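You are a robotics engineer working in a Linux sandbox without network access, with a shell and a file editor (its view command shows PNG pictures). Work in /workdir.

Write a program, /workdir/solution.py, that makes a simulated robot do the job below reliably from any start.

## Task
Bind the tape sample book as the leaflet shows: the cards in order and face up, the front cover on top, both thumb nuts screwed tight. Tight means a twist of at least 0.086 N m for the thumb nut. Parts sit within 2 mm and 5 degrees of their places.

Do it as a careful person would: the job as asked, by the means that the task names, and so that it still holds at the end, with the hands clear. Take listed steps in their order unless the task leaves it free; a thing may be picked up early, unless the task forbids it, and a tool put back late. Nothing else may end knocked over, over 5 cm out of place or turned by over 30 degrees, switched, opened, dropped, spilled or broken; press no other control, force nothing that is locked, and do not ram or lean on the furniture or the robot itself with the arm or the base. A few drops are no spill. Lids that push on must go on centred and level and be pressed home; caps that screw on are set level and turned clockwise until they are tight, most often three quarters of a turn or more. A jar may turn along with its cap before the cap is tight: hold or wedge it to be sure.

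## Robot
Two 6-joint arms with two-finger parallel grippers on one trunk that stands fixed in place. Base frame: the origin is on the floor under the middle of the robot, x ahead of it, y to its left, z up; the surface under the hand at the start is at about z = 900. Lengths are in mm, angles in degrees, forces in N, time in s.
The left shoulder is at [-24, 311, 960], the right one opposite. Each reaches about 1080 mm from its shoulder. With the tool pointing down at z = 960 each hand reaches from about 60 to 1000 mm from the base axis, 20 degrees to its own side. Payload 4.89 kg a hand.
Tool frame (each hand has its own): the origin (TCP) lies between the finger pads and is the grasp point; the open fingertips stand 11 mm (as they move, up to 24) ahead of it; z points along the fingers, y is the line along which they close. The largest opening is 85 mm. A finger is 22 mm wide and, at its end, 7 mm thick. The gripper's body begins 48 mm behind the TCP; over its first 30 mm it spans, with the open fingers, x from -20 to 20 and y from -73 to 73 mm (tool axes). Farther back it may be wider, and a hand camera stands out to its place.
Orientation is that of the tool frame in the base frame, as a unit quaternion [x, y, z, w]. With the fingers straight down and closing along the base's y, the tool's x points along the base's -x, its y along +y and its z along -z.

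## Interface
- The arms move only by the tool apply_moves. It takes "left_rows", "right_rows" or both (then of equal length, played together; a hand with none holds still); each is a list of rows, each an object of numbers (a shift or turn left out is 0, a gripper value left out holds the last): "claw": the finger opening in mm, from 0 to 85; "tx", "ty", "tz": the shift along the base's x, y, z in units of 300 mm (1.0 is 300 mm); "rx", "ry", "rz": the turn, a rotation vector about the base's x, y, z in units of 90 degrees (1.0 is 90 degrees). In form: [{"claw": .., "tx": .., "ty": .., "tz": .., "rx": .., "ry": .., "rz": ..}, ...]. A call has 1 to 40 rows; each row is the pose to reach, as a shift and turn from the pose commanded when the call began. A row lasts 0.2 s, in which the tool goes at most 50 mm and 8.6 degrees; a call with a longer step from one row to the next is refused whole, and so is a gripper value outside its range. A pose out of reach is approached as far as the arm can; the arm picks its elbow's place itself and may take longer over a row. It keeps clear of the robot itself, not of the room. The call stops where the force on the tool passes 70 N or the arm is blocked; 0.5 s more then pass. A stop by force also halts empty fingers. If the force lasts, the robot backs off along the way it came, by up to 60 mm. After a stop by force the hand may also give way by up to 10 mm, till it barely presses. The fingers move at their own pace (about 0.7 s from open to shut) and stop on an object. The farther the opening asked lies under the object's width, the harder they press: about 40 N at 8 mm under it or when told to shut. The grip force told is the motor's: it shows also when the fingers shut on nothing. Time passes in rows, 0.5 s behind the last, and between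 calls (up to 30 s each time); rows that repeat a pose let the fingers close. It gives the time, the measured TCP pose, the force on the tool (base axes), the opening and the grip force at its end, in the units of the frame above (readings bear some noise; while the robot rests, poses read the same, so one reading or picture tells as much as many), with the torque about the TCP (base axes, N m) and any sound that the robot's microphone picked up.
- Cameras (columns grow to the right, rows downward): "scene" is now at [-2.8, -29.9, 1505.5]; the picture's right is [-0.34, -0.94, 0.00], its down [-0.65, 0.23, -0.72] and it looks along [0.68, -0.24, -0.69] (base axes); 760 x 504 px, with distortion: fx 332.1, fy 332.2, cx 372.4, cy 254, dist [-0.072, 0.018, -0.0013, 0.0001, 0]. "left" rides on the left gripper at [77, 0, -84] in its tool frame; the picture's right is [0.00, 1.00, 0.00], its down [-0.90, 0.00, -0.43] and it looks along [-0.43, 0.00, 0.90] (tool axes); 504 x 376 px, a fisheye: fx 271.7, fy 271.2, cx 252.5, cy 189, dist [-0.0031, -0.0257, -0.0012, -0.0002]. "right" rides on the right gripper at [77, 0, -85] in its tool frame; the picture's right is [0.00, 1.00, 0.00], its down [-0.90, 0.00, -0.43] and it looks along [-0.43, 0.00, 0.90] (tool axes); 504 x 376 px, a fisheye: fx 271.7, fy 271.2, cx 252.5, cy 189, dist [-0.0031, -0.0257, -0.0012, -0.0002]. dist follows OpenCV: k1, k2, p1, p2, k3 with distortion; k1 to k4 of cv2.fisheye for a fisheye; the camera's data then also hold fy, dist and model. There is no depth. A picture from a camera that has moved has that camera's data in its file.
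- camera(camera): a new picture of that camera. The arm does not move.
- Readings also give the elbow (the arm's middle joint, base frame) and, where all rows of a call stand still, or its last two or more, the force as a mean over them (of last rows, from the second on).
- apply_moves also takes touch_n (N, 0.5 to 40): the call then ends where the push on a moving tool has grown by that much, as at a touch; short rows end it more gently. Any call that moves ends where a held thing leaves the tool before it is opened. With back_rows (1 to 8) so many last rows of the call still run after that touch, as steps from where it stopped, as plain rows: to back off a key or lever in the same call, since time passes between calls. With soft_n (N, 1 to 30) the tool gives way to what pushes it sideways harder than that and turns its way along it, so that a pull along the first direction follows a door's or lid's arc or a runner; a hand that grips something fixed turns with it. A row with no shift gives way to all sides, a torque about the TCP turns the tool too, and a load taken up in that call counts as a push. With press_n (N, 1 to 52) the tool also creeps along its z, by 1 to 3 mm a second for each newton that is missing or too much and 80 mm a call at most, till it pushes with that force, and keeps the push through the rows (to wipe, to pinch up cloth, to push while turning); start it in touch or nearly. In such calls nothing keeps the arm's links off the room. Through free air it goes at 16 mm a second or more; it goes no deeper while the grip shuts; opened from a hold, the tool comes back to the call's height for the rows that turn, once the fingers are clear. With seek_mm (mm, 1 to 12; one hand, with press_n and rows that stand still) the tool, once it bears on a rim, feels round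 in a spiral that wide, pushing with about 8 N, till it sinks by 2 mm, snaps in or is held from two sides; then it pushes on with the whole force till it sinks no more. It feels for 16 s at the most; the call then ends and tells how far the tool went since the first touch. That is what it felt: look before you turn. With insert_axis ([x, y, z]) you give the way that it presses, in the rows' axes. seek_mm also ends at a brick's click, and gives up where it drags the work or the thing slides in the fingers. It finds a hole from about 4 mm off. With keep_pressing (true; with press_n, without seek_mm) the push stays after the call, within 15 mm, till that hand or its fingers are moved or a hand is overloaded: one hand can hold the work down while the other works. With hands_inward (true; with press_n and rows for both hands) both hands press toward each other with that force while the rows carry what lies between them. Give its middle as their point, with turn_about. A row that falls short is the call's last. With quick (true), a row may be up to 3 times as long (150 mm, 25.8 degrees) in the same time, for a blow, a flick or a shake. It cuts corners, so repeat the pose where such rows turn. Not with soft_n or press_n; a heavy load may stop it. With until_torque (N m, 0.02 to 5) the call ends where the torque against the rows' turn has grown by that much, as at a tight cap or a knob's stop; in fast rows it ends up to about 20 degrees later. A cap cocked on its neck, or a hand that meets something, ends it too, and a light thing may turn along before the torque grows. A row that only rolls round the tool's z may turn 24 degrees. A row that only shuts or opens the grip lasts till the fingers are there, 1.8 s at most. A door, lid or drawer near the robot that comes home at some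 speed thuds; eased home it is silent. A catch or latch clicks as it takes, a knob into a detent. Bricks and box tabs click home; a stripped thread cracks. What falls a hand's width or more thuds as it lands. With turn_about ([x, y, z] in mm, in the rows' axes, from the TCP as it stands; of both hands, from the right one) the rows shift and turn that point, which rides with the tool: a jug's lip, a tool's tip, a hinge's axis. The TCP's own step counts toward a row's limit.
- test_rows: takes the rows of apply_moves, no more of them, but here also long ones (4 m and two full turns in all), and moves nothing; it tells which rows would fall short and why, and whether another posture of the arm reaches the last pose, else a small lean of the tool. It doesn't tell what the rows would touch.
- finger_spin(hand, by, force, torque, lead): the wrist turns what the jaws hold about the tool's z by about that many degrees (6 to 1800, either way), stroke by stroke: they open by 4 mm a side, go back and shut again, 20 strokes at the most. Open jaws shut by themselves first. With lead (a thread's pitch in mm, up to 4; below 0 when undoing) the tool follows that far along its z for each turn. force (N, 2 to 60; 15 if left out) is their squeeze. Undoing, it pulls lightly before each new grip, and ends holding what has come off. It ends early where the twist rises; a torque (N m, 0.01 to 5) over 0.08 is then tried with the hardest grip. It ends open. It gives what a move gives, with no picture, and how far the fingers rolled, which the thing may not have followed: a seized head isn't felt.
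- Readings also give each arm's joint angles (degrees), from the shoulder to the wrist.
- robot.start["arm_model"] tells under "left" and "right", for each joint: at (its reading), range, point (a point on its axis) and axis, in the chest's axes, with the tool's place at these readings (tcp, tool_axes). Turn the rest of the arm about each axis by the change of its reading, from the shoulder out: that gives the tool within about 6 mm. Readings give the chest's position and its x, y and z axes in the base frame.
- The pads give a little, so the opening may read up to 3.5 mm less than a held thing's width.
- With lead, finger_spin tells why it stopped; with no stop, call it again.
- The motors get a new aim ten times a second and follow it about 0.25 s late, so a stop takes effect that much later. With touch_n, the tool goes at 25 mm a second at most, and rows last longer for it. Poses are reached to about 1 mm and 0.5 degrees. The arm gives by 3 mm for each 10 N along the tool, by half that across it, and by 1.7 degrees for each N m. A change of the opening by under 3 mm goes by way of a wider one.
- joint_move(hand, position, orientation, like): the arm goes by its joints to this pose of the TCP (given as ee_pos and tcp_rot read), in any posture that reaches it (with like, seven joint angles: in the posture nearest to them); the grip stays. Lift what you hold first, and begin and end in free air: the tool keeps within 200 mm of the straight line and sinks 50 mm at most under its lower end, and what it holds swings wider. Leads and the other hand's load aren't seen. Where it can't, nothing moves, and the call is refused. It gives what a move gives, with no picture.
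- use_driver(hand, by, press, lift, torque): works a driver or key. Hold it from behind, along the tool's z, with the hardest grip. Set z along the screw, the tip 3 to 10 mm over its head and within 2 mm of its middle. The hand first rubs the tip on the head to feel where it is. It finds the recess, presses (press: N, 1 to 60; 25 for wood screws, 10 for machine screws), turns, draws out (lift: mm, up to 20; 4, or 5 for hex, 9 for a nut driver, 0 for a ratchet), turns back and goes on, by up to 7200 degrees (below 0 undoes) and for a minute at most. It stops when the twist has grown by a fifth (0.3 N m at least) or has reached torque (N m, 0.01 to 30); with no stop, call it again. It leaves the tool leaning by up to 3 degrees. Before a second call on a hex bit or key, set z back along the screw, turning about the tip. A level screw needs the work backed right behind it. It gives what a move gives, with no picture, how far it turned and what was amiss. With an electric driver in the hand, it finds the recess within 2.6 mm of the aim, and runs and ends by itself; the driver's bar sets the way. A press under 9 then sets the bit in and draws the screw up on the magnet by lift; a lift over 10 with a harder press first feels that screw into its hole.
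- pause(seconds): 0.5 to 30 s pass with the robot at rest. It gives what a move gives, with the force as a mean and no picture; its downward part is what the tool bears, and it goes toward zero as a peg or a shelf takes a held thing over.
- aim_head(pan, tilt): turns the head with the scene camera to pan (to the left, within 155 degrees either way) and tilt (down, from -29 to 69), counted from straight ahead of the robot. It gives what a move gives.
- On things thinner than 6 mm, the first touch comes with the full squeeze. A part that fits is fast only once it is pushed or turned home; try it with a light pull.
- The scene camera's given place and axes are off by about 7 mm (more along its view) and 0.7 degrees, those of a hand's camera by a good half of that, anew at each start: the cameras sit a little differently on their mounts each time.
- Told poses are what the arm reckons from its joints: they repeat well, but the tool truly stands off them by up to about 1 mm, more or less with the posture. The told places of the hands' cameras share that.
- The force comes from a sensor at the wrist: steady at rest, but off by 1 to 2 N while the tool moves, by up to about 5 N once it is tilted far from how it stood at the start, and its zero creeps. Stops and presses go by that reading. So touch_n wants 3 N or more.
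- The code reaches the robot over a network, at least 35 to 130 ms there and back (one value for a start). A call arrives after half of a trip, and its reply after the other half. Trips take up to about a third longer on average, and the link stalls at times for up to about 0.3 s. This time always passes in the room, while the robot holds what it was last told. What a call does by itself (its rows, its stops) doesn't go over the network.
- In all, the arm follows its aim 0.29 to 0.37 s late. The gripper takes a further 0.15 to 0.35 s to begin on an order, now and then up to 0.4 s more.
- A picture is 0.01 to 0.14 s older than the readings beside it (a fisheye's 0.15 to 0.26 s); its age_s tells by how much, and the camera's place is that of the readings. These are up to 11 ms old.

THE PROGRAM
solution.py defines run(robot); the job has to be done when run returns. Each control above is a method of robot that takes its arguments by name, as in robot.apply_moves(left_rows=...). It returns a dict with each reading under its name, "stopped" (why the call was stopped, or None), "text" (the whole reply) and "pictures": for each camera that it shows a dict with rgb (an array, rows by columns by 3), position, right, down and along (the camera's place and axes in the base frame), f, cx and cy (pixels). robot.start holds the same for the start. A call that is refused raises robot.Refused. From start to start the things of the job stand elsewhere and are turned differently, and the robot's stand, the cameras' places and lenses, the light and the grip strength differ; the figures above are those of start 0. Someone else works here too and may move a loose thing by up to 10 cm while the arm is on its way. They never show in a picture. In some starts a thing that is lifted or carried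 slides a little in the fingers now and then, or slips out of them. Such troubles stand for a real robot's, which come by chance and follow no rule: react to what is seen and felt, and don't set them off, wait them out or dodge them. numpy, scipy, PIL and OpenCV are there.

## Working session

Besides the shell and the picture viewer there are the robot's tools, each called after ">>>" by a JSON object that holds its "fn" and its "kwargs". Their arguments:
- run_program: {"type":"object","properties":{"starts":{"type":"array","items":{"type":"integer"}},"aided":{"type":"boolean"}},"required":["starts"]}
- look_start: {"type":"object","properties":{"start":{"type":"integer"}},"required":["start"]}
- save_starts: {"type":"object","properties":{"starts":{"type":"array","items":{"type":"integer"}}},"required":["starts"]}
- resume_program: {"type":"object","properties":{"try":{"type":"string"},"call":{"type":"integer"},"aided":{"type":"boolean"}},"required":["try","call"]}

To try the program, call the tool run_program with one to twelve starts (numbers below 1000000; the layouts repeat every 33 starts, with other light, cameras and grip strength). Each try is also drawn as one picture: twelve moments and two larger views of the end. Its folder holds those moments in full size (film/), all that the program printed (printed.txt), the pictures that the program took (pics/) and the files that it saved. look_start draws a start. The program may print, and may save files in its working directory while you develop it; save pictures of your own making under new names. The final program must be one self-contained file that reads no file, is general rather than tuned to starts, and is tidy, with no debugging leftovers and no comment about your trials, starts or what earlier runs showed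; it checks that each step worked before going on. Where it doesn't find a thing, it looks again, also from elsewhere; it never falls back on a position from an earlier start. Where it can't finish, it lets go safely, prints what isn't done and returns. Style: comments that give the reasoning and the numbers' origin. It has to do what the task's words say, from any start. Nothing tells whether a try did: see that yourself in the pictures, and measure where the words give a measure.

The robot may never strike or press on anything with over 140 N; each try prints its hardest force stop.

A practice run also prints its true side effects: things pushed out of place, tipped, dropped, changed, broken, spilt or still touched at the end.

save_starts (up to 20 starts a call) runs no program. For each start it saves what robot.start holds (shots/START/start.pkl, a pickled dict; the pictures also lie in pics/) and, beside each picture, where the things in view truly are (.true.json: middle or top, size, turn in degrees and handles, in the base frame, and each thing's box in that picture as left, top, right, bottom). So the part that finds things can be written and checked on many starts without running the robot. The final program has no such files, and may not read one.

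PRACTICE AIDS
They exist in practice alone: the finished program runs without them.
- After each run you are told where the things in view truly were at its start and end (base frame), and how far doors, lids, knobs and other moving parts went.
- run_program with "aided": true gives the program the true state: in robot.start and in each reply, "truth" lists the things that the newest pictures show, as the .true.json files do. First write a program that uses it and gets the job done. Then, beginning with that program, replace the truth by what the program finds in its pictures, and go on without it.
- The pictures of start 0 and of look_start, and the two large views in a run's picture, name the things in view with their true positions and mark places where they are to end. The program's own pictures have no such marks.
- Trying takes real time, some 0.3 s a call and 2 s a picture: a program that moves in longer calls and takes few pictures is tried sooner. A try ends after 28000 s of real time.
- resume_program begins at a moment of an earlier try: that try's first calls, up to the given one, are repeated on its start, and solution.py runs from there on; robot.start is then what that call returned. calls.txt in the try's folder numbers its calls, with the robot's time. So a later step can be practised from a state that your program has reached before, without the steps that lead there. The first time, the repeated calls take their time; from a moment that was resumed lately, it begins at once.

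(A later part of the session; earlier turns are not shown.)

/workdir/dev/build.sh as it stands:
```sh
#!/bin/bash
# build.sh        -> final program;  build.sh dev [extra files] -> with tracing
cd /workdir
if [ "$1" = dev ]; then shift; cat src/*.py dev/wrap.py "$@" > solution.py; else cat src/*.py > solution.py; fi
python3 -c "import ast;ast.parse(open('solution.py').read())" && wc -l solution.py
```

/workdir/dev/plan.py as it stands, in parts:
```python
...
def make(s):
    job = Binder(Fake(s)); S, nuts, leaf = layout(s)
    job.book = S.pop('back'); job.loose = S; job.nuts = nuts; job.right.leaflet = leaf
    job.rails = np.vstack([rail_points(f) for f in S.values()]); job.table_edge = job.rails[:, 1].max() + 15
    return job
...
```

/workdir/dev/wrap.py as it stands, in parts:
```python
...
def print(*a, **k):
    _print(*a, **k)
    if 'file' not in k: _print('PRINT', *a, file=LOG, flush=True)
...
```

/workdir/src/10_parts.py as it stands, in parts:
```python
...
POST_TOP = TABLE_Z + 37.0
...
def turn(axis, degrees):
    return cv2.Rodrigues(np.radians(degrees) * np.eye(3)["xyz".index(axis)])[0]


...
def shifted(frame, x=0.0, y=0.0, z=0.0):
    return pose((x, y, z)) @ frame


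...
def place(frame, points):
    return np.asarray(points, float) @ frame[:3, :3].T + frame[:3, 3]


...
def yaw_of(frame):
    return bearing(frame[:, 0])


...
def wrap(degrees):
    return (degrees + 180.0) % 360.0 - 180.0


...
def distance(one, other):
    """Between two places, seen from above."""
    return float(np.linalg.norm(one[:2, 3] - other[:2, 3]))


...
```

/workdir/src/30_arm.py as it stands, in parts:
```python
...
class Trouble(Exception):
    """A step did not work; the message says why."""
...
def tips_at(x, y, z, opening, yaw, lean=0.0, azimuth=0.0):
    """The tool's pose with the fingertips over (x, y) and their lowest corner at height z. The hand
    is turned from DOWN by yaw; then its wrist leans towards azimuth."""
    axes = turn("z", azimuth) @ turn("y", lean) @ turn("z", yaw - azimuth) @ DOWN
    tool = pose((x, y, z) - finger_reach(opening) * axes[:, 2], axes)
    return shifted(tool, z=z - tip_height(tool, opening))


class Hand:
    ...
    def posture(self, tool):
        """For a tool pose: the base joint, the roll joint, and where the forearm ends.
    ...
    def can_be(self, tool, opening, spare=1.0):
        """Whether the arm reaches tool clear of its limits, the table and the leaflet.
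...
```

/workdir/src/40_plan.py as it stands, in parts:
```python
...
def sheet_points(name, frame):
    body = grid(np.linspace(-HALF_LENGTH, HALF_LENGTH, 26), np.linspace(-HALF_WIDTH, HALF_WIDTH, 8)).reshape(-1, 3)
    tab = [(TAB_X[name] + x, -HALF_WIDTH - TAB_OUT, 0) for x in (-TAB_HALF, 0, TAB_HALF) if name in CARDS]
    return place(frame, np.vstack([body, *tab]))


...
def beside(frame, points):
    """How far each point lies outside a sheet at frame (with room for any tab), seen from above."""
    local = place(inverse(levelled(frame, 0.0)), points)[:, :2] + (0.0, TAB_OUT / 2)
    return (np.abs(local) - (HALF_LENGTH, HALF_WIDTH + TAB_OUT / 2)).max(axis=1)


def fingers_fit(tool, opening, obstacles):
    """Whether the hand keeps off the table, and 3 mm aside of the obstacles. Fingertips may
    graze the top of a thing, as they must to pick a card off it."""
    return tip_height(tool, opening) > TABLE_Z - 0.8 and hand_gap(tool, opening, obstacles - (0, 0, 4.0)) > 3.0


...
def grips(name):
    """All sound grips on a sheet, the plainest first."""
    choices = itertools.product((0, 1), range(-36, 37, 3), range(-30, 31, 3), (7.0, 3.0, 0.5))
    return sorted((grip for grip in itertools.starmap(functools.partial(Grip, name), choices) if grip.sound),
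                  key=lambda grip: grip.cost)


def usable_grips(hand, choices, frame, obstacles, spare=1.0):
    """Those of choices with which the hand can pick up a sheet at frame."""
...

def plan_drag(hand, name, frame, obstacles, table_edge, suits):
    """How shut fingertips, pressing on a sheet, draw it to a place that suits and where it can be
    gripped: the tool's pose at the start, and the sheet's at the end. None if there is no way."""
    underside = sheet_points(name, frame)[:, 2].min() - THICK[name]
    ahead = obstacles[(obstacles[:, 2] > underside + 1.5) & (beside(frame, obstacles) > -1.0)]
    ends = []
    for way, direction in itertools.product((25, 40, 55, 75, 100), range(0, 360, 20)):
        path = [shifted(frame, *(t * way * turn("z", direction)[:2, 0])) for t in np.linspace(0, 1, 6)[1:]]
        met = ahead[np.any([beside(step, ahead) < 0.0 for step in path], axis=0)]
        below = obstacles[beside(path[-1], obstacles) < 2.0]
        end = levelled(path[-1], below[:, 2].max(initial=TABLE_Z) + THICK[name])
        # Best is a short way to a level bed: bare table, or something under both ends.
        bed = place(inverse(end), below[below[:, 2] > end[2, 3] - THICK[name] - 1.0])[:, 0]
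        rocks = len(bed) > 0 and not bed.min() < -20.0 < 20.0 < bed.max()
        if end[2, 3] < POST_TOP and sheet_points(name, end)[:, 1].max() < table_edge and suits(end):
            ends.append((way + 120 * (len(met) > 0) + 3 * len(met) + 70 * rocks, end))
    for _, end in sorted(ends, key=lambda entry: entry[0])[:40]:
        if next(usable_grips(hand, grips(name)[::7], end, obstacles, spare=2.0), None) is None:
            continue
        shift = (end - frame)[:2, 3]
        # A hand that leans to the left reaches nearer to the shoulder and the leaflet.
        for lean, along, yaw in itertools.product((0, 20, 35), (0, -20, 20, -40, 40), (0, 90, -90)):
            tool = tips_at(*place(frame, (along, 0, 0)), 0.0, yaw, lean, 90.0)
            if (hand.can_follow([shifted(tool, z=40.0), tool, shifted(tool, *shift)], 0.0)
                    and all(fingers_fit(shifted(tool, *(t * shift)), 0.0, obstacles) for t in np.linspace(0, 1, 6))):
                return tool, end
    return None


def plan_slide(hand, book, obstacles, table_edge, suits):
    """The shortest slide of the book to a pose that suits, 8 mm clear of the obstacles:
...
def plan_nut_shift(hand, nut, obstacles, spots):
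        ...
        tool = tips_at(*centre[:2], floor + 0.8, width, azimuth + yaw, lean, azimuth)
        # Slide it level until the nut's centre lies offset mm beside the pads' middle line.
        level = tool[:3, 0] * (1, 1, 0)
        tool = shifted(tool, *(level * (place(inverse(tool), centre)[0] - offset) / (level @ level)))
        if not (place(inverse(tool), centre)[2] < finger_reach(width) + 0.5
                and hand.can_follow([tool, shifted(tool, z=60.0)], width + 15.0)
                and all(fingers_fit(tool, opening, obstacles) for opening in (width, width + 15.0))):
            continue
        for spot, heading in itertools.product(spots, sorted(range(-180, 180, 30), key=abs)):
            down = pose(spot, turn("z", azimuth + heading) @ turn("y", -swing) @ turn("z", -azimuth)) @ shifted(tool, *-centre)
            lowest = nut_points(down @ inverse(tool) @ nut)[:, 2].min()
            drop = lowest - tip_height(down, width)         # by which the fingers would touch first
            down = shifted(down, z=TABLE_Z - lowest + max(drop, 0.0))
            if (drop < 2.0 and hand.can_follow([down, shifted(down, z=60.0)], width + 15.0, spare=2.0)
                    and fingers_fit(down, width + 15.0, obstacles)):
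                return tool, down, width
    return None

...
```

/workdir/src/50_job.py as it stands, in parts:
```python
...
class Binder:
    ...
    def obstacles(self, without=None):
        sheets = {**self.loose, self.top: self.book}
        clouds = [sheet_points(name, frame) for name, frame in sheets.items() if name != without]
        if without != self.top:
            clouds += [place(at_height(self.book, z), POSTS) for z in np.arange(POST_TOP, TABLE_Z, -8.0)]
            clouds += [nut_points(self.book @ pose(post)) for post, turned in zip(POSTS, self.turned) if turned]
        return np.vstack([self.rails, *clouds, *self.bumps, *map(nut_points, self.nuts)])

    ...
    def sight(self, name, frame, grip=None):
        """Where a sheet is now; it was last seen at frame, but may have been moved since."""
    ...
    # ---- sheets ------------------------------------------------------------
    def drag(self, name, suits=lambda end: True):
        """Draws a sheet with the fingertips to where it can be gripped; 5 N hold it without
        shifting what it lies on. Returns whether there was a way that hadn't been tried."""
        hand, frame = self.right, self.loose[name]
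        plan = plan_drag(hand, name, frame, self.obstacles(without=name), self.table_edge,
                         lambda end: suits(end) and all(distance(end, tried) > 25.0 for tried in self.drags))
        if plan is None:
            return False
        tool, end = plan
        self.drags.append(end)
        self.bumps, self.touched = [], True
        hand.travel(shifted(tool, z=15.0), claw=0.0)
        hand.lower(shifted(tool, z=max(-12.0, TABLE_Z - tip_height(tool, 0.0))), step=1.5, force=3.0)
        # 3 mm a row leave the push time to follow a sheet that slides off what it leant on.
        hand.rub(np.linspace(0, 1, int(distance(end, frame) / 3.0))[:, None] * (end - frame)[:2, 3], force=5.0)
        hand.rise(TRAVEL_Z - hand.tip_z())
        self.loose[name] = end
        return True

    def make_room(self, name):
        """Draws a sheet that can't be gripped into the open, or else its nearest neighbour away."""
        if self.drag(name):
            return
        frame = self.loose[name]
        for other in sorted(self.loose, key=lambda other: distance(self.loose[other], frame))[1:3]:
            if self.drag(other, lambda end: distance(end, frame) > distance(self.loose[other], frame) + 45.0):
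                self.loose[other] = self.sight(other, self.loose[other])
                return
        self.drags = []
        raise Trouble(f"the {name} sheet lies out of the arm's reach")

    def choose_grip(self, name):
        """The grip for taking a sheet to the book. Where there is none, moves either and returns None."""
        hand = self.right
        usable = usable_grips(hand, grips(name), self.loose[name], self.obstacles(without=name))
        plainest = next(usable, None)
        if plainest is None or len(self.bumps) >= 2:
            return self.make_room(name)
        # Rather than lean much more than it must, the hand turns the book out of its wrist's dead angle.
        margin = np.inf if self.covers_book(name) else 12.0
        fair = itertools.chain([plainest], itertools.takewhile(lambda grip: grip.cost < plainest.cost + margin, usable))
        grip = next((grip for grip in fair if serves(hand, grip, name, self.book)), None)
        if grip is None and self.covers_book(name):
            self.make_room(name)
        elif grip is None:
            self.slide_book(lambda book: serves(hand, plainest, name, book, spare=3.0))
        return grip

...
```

View /workdir/runs/025_start29/pics/000_scene.png

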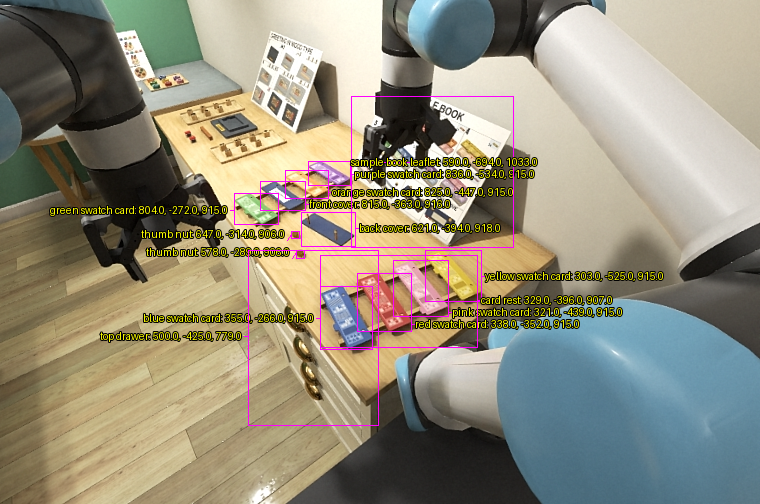

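```bash
cd /workdir; cat > /tmp/l29.py <<'E'
import sys; sys.argv=['x']
src=open('/workdir/dev/plan.py').read().split("if __name__")[0]
exec(src)
for s in range(33):
    job=make(s)
    print(s,'book',job.book[:2,3].round(),round(yaw_of(job.book)),'blue',job.loose['blue'][:2,3].round(),round(yaw_of(job.loose['blue'])),'yellow',job.loose['yellow'][:2,3].round(),'purple',job.loose['purple'][:2,3].round(),'leaf',np.round(job.right.leaflet),'edge',round(job.table_edge))
job=make(29)
for n,f in job.loose.items(): print(n,f[:3,3].round(),round(yaw_of(f)))
for n in ('red','pink','yellow','blue'):
    g=next(usable_grips(job.right,grips(n),job.loose[n],job.obstacles(without=n)),None)
    print(n, g and g.cost)
E
python3 /tmp/l29.py
```

```text
0 book [ 640. -270.] 180 blue [ 474. -139.] 179 yellow [ 468. -403.] purple [ 793. -391.] leaf [-444.  422.  854.] edge -64
1 book [ 669. -387.] 175 blue [ 476. -228.] -179 yellow [ 482. -492.] purple [ 856. -485.] leaf [-537.  434.  866.] edge -161
2 book [ 649. -310.] 143 blue [ 367. -139.] 173 yellow [ 335. -401.] purple [ 862. -393.] leaf [-438.  440.  872.] edge -70
3 book [ 682. -274.] -71 blue [ 467. -118.] -179 yellow [ 474. -382.] purple [ 841. -390.] leaf [-444.  413.  845.] edge -59
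4 book [ 645. -362.] 173 blue [ 449. -221.] 174 yellow [ 422. -484.] purple [ 824. -485.] leaf [-540.  424.  856.] edge -157
5 book [ 629. -400.] 173 blue [ 325. -228.] -174 yellow [ 352. -491.] purple [ 834. -476.] leaf [-542.  384.  816.] edge -152
6 book [ 673. -270.] -153 blue [ 403. -127.] 173 yellow [ 372. -389.] purple [ 896. -380.] leaf [-440.  424.  856.] edge -55
7 book [ 594. -460.] 166 blue [ 300. -262.] -171 yellow [ 341. -523.] purple [ 808. -518.] leaf [-575.  384.  816.] edge -195
8 book [ 581. -307.] -6 blue [ 369. -127.] -175 yellow [ 392. -390.] purple [ 854. -375.] leaf [-440.  424.  856.] edge -48
9 book [ 620. -298.] 163 blue [ 452. -129.] 176 yellow [ 431. -392.] purple [ 801. -377.] leaf [-446.  429.  861.] edge -50
10 book [ 643. -324.] -173 blue [ 387. -227.] 178 yellow [ 380. -491.] purple [ 830. -482.] leaf [-539.  412.  844.] edge -156
11 book [ 689. -294.] -175 blue [ 432. -120.] -167 yellow [ 492. -377.] purple [ 858. -370.] leaf [-438.  460.  892.] edge -44
12 book [ 613. -363.] -148 blue [ 455. -222.] 168 yellow [ 402. -480.] purple [ 826. -493.] leaf [-542.  411.  843.] edge -153
13 book [ 672. -247.] 175 blue [ 373. -121.] 176 yellow [ 353. -384.] purple [ 875. -392.] leaf [-440.  424.  856.] edge -59
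14 book [ 624. -401.] -172 blue [ 342. -272.] -168 yellow [ 395. -531.] purple [ 844. -531.] leaf [-590.  424.  856.] edge -202
15 book [ 574. -358.] 176 blue [ 339. -156.] -179 yellow [ 345. -420.] purple [ 872. -429.] leaf [-493.  398.  830.] edge -97
16 book [ 671. -320.] 174 blue [ 413. -171.] 177 yellow [ 398. -435.] purple [ 888. -429.] leaf [-487.  394.  826.] edge -101
17 book [ 630. -298.] 171 blue [ 419. -167.] -169 yellow [ 469. -426.] purple [ 821. -446.] leaf [-497.  413.  845.] edge -98
18 book [ 609. -275.] -178 blue [ 320. -179.] -178 yellow [ 328. -442.] purple [ 853. -428.] leaf [-489.  351.  783.] edge -104
19 book [ 599. -316.] -175 blue [ 389. -159.] -176 yellow [ 409. -423.] purple [ 873. -435.] leaf [-489.  432.  864.] edge -97
20 book [ 613. -316.] -154 blue [ 407. -159.] -178 yellow [ 417. -423.] purple [ 908. -430.] leaf [-485.  408.  840.] edge -99
21 book [ 686. -304.] 174 blue [ 457. -124.] -168 yellow [ 513. -382.] purple [ 927. -376.] leaf [-440.  474.  906.] edge -54
22 book [ 721. -319.] -170 blue [ 532. -173.] 167 yellow [ 475. -430.] purple [ 888. -433.] leaf [-484.  473.  905.] edge -103
23 book [ 657. -332.] -123 blue [ 440. -124.] 179 yellow [ 433. -388.] purple [ 828. -389.] leaf [-445.  406.  838.] edge -62
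24 book [ 661. -369.] -146 blue [ 475. -228.] 172 yellow [ 440. -489.] purple [ 883. -479.] leaf [-542.  449.  881.] edge -154
25 book [ 627. -233.] -4 blue [ 379. -144.] 174 yellow [ 353. -407.] purple [ 894. -390.] leaf [-445.  471.  903.] edge -64
26 book [ 684. -305.] -171 blue [ 457. -172.] -174 yellow [ 487. -435.] purple [ 864. -435.] leaf [-492.  481.  913.] edge -108
27 book [ 641. -393.] 20 blue [ 427. -230.] 174 yellow [ 398. -492.] purple [ 838. -478.] leaf [-546.  395.  827.] edge -151
28 book [ 671. -258.] -154 blue [ 470. -110.] -179 yellow [ 473. -374.] purple [ 834. -386.] leaf [-444.  433.  865.] edge -51
29 book [ 621. -394.] 14 blue [ 354. -269.] 169 yellow [ 302. -528.] purple [ 836. -537.] leaf [-590.  374.  806.] edge -200
30 book [ 647. -336.] 97 blue [ 532. -176.] 167 yellow [ 472. -433.] purple [ 856. -439.] leaf [-495.  463.  895.] edge -106
31 book [ 720. -293.] -154 blue [ 478. -137.] 176 yellow [ 459. -400.] purple [ 904. -371.] leaf [-445.  452.  884.] edge -47
32 book [ 559. -380.] -16 blue [ 342. -154.] -179 yellow [ 346. -418.] purple [ 879. -431.] leaf [-490.  374.  806.] edge -95
red [ 337. -355.  917.] 169
orange [ 825. -450.  917.] -173
yellow [ 302. -528.  917.] 169
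green [ 804. -275.  917.] -173
blue [ 354. -269.  917.] 169
purple [ 836. -537.  917.] -173
pink [ 320. -442.  917.] 169
front [ 815. -363.  918.] -173
red 0.0
pink 26.0
yellow None
blue 1.0
```

```bash
cd /workdir; python3 - <<'E'
import re
p='src/40_plan.py'; s=open(p).read()
s=s.replace("""    for way, direction in itertools.product((25, 40, 55, 75, 100), range(0, 360, 20)):
        path = [shifted(frame, *(t * way * turn("z", direction)[:2, 0])) for t in np.linspace(0, 1, 6)[1:]]
""","""    # The ways include the one along the rails to the next card's place, 88 mm on.
    for way, direction in itertools.product((25, 40, 55, 70, 88, 110), yaw_of(frame) + np.arange(0.0, 360.0, 22.5)):
        path = [shifted(frame, *(t * way * turn("z", direction)[:2, 0])) for t in np.linspace(0, 1, 6)[1:]]
""")
s=s.replace("""        for spot, heading in itertools.product(spots, sorted(range(-180, 180, 30), key=abs)):
""","""        # One that stays on its side is laid with its top towards the robot, from where it is easiest to right.
        best = wrap(180.0 - azimuth) if swing == 0 and 10 < tilt < 170 else 0.0
        for spot, heading in itertools.product(spots, sorted(range(-180, 180, 30), key=lambda h: abs(wrap(h - best)))):
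""")
open(p,'w').write(s)
p='src/50_job.py'; s=open(p).read()
s=s.replace("""        for other in sorted(self.loose, key=lambda other: distance(self.loose[other], frame))[1:3]:
            if self.drag(other, lambda end: distance(end, frame) > distance(self.loose[other], frame) + 45.0):
""","""        neighbours = sorted(self.loose, key=lambda other: distance(self.loose[other], frame))[1:3]
        for other, gain in itertools.product(neighbours, (85.0, 45.0)):
            if self.drag(other, lambda end: distance(end, frame) > distance(self.loose[other], frame) + gain):
""")
open(p,'w').write(s)
E
python3 /tmp/ns.py | grep az0; python3 dev/plan.py '[29,7,14,5]'
```

```text
     az0->tilt0 lean0/0 w17 d8 0.0s
     az0->tilt0 lean0/50 w17 d7 0.0s
     az0->tilt90 lean0/0 w17 d13 0.0s
     az0->tilt108 lean15/57 w17 d15 0.1s
     az0->tilt0 lean0/0 w17 d7 0.0s
     az0->tilt0 lean24/26 w17 d5 0.0s
     az0->tilt90 lean0/0 w17 d4 0.0s
     az0->tilt108 lean15/57 w17 d4 0.1s
     az0->tilt0 lean0/0 w17 d7 0.0s
     az0->tilt0 lean24/26 w17 d3 0.0s
     az0->tilt90 lean0/0 w17 d7 0.0s
     az0->tilt108 lean15/57 w17 d12 0.1sTraceback (most recent call last):
  File "/workdir/dev/plan.py", line 42, in <module>
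    out.append('%s:%.0f' % (n[0], g.cost)); job.loose.pop(n); job.top = n; job.book = at_height(job.book, LEVEL[n])
                                  ^^^^^^
AttributeError: 'NoneType' object has no attribute 'cost'
```

```bash
cd /workdir; cat > /tmp/l29.py <<'E'
import sys; sys.argv=['x']
src=open('/workdir/dev/plan.py').read().split("if __name__")[0]
exec(src)
job=make(29)
for n in ('red','orange'): job.loose.pop(n)
job.top='orange'
job.right.travel = job.right.lower = job.right.move = lambda *a, **k: 0
job.right.rub = lambda sh, force: print('DRAG%s' % sh[-1].round()); job.sight = lambda n, f, g=None: f
def slide(suits):
    plan = plan_slide(job.right, job.book, job.obstacles(without=job.top), job.table_edge, suits); print('slide'); job.book=plan[2]
job.slide_book=slide
for i in range(6):
    t0=time.time(); g=job.choose_grip('yellow')
    print(i, g and g.cost, {n:(f[:3,3].round(), round(yaw_of(f))) for n,f in job.loose.items() if n in('yellow','pink','blue')}, '%.1fs'%(time.time()-t0))
    if g: break
E
python3 /tmp/l29.py
```

```text
DRAG[17. 86.]
0 None {'yellow': (array([ 302., -528.,  917.]), 169), 'blue': (array([ 354., -269.,  917.]), 169), 'pink': (array([ 337., -356.,  917.]), 169)} 2.2s
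DRAG[-62.  91.]
1 None {'yellow': (array([ 302., -528.,  917.]), 169), 'blue': (array([ 354., -269.,  917.]), 169), 'pink': (array([ 276., -265.,  920.]), 169)} 1.9s
DRAG[86. 18.]
2 None {'yellow': (array([ 302., -528.,  917.]), 169), 'blue': (array([ 441., -252.,  917.]), 169), 'pink': (array([ 276., -265.,  920.]), 169)} 2.2s
DRAG[108. -21.]
3 None {'yellow': (array([ 302., -528.,  917.]), 169), 'blue': (array([ 549., -273.,  915.]), 169), 'pink': (array([ 276., -265.,  920.]), 169)} 2.2s
DRAG[108.  22.]
4 None {'yellow': (array([ 302., -528.,  917.]), 169), 'blue': (array([ 656., -251.,  920.]), 169), 'pink': (array([ 276., -265.,  920.]), 169)} 2.1s
DRAG[108. -21.]
5 None {'yellow': (array([ 302., -528.,  917.]), 169), 'blue': (array([ 764., -272.,  920.]), 169), 'pink': (array([ 276., -265.,  920.]), 169)} 2.2s
```

```bash
cd /workdir; cat > /tmp/l29b.py <<'E'
import sys; sys.argv=['x']
src=open('/workdir/dev/plan.py').read().split("if __name__")[0]
exec(src)
job=make(29); hand=job.right
job.loose['pink']=job.loose['red']
for n in ('red','orange'): job.loose.pop(n)
job.top='orange'
f=job.loose['yellow']; obs=job.obstacles(without='yellow')
for way in (25,40,55,70,88,110):
    end=shifted(f,*(way*turn('z',yaw_of(f)-90)[:2,0]))
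    g=next(usable_grips(hand,grips('yellow'),end,obs,2.0),None); g7=next(usable_grips(hand,grips('yellow')[::7],end,obs,2.0),None)
    print(way,end[:2,3].round(),g and g.cost,g7 and g7.cost)
for lean, along, yaw in itertools.product((0, 20, 35), (0, -20, 20, -40), (0, 90, -90)):
    tool = tips_at(*place(f, (along, 0, 0)), 0.0, yaw, lean, 90.0)
    print(lean,along,yaw,np.round(hand.posture(tool)[:2]),hand.can_be(tool,0.0), fingers_fit(tool,0.0,obs))
E
python3 /tmp/l29b.py
```

```text
25 [ 307. -504.] None None
40 [ 310. -489.] None None
55 [ 313. -474.] None None
70 [ 316. -460.] None None
88 [ 319. -442.] 32.0 34.0
110 [ 323. -420.] 56.0 56.0
0 0 0 [-54. -54.] False True
0 0 90 [ -54. -144.] False True
0 0 -90 [-54.  36.] False True
0 -20 0 [-51. -51.] False True
0 -20 90 [ -51. -141.] False True
0 -20 -90 [-51.  39.] False True
0 20 0 [-58. -58.] False True
0 20 90 [ -58. -148.] False True
0 20 -90 [-58.  32.] False True
0 -40 0 [-49. -49.] False True
0 -40 90 [ -49. -139.] False True
0 -40 -90 [-49.  41.] False True
20 0 0 [-38. -39.] False True
20 0 90 [ -38. -129.] False True
20 0 -90 [-38.  51.] False True
20 -20 0 [-35. -37.] False True
20 -20 90 [ -35. -127.] False True
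20 -20 -90 [-35.  53.] False True
20 20 0 [-40. -42.] False True
20 20 90 [ -40. -132.] False True
20 20 -90 [-40.  48.] False True
20 -40 0 [-33. -35.] False True
20 -40 90 [ -33. -125.] False True
20 -40 -90 [-33.  55.] False True
35 0 0 [-23. -27.] True True
35 0 90 [ -23. -117.] True True
35 0 -90 [-23.  63.] True True
35 -20 0 [-22. -26.] True True
35 -20 90 [ -22. -116.] True True
35 -20 -90 [-22.  64.] True True
35 20 0 [-24. -28.] True True
35 20 90 [ -24. -118.] True True
35 20 -90 [-24.  62.] True True
35 -40 0 [-21. -25.] True True
35 -40 90 [ -21. -115.] True True
35 -40 -90 [-21.  65.] True True
```

```bash
cd /workdir; sed -i 's/    for _, end in sorted(ends, key=lambda entry: entry\[0\])\[:40\]:/    for _, end in sorted(ends, key=lambda entry: entry[0]):/' src/40_plan.py; python3 /tmp/l29.py; python3 dev/plan.py '[29]'; dev/build.sh dev
```

```text
DRAG[73. 49.]
0 None {'yellow': (array([ 375., -479.,  920.]), 169), 'blue': (array([ 354., -269.,  917.]), 169), 'pink': (array([ 320., -442.,  917.]), 169)} 3.8s
1 34.0 {'yellow': (array([ 375., -479.,  920.]), 169), 'blue': (array([ 354., -269.,  917.]), 169), 'pink': (array([ 320., -442.,  917.]), 169)} 0.1s
29 7s r:0 o:0 DRAG[73. 49.] y:34 g:3 b:1 p:0 p:26 f:0 SLIDE[0. 0.] 30 H2 az90 y90 SLIDE[0. 0.] -45 H2 az135 y90
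1755 solution.py
```

```bash
cd /workdir; python3 - <<'E'
p='src/40_plan.py'; s=open(p).read()
s=s.replace('''def plan_drag(hand, name, frame, obstacles, table_edge, suits):
    """How shut fingertips, pressing on a sheet, draw it to a place that suits and where it can be
    gripped: the tool's pose at the start, and the sheet's at the end. None if there is no way."""''','''def plan_drag(hand, name, frame, obstacles, table_edge, may_meet, suits):
    """How shut fingertips, pressing on a sheet, draw it to a place that suits and where it can be
    gripped: the tool's pose at the start, and the sheet's at the end. None if there is no way.
    may_meet allows the sheet to brush against other things as it goes."""''')
s=s.replace('''        if end[2, 3] < POST_TOP and sheet_points(name, end)[:, 1].max() < table_edge and suits(end):
            ends.append((way + 120 * (len(met) > 0) + 3 * len(met) + 70 * rocks, end))
''','''        on_table = end[2, 3] < POST_TOP and sheet_points(name, end)[:, 1].max() < table_edge
        if on_table and (len(met) > 0) == may_meet and suits(end):
            ends.append((way + 3 * len(met) + 70 * rocks, end))
''')
open(p,'w').write(s)
p='src/50_job.py'; s=open(p).read()
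s=s.replace('''    def drag(self, name, suits=lambda end: True):''','''    def drag(self, name, may_meet, suits=lambda end: True):''')
s=s.replace('''self.obstacles(without=name), self.table_edge,
                         lambda end''','''self.obstacles(without=name), self.table_edge, may_meet,
                         lambda end''')
a=s.index('    def make_room'); b=s.index('    def choose_grip')
s=s[:a]+'''    def make_room(self, name):
        """Draws a sheet that can't be gripped into the open, or else a close neighbour away from it."""
        frame = self.loose[name]
        gaps = {other: beside(frame, sheet_points(other, at)).min() for other, at in self.loose.items() if other != name}
        neighbours = sorted((other for other in gaps if gaps[other] < 45.0), key=gaps.get)
        for may_meet in (False, True):
            if self.drag(name, may_meet):
                return
            for other, gain in itertools.product(neighbours, (85.0, 45.0)):
                if self.drag(other, may_meet, lambda end: distance(end, frame) > distance(self.loose[other], frame) + gain):
                    self.loose[other] = self.sight(other, self.loose[other])
                    return
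        self.drags = []
        raise Trouble(f"the {name} sheet lies out of the arm's reach")

'''+s[b:]
open(p,'w').write(s)
E
python3 /tmp/l29.py; python3 dev/plan.py '[29]'; dev/build.sh dev
```

```text
DRAG[17. 86.]
0 None {'yellow': (array([ 302., -528.,  917.]), 169), 'blue': (array([ 354., -269.,  917.]), 169), 'pink': (array([ 337., -356.,  917.]), 169)} 3.2s
DRAG[17. 86.]
1 None {'yellow': (array([ 319., -442.,  917.]), 169), 'blue': (array([ 354., -269.,  917.]), 169), 'pink': (array([ 337., -356.,  917.]), 169)} 2.0s
2 27.0 {'yellow': (array([ 319., -442.,  917.]), 169), 'blue': (array([ 354., -269.,  917.]), 169), 'pink': (array([ 337., -356.,  917.]), 169)} 0.1s
29 7s r:0 o:0 DRAG[17. 86.] DRAG[17. 86.] y:27 g:3 b:1 p:0 p:0 f:0 SLIDE[0. 0.] 30 H2 az90 y90 SLIDE[0. 0.] -45 H2 az135 y90
1759 solution.py
```

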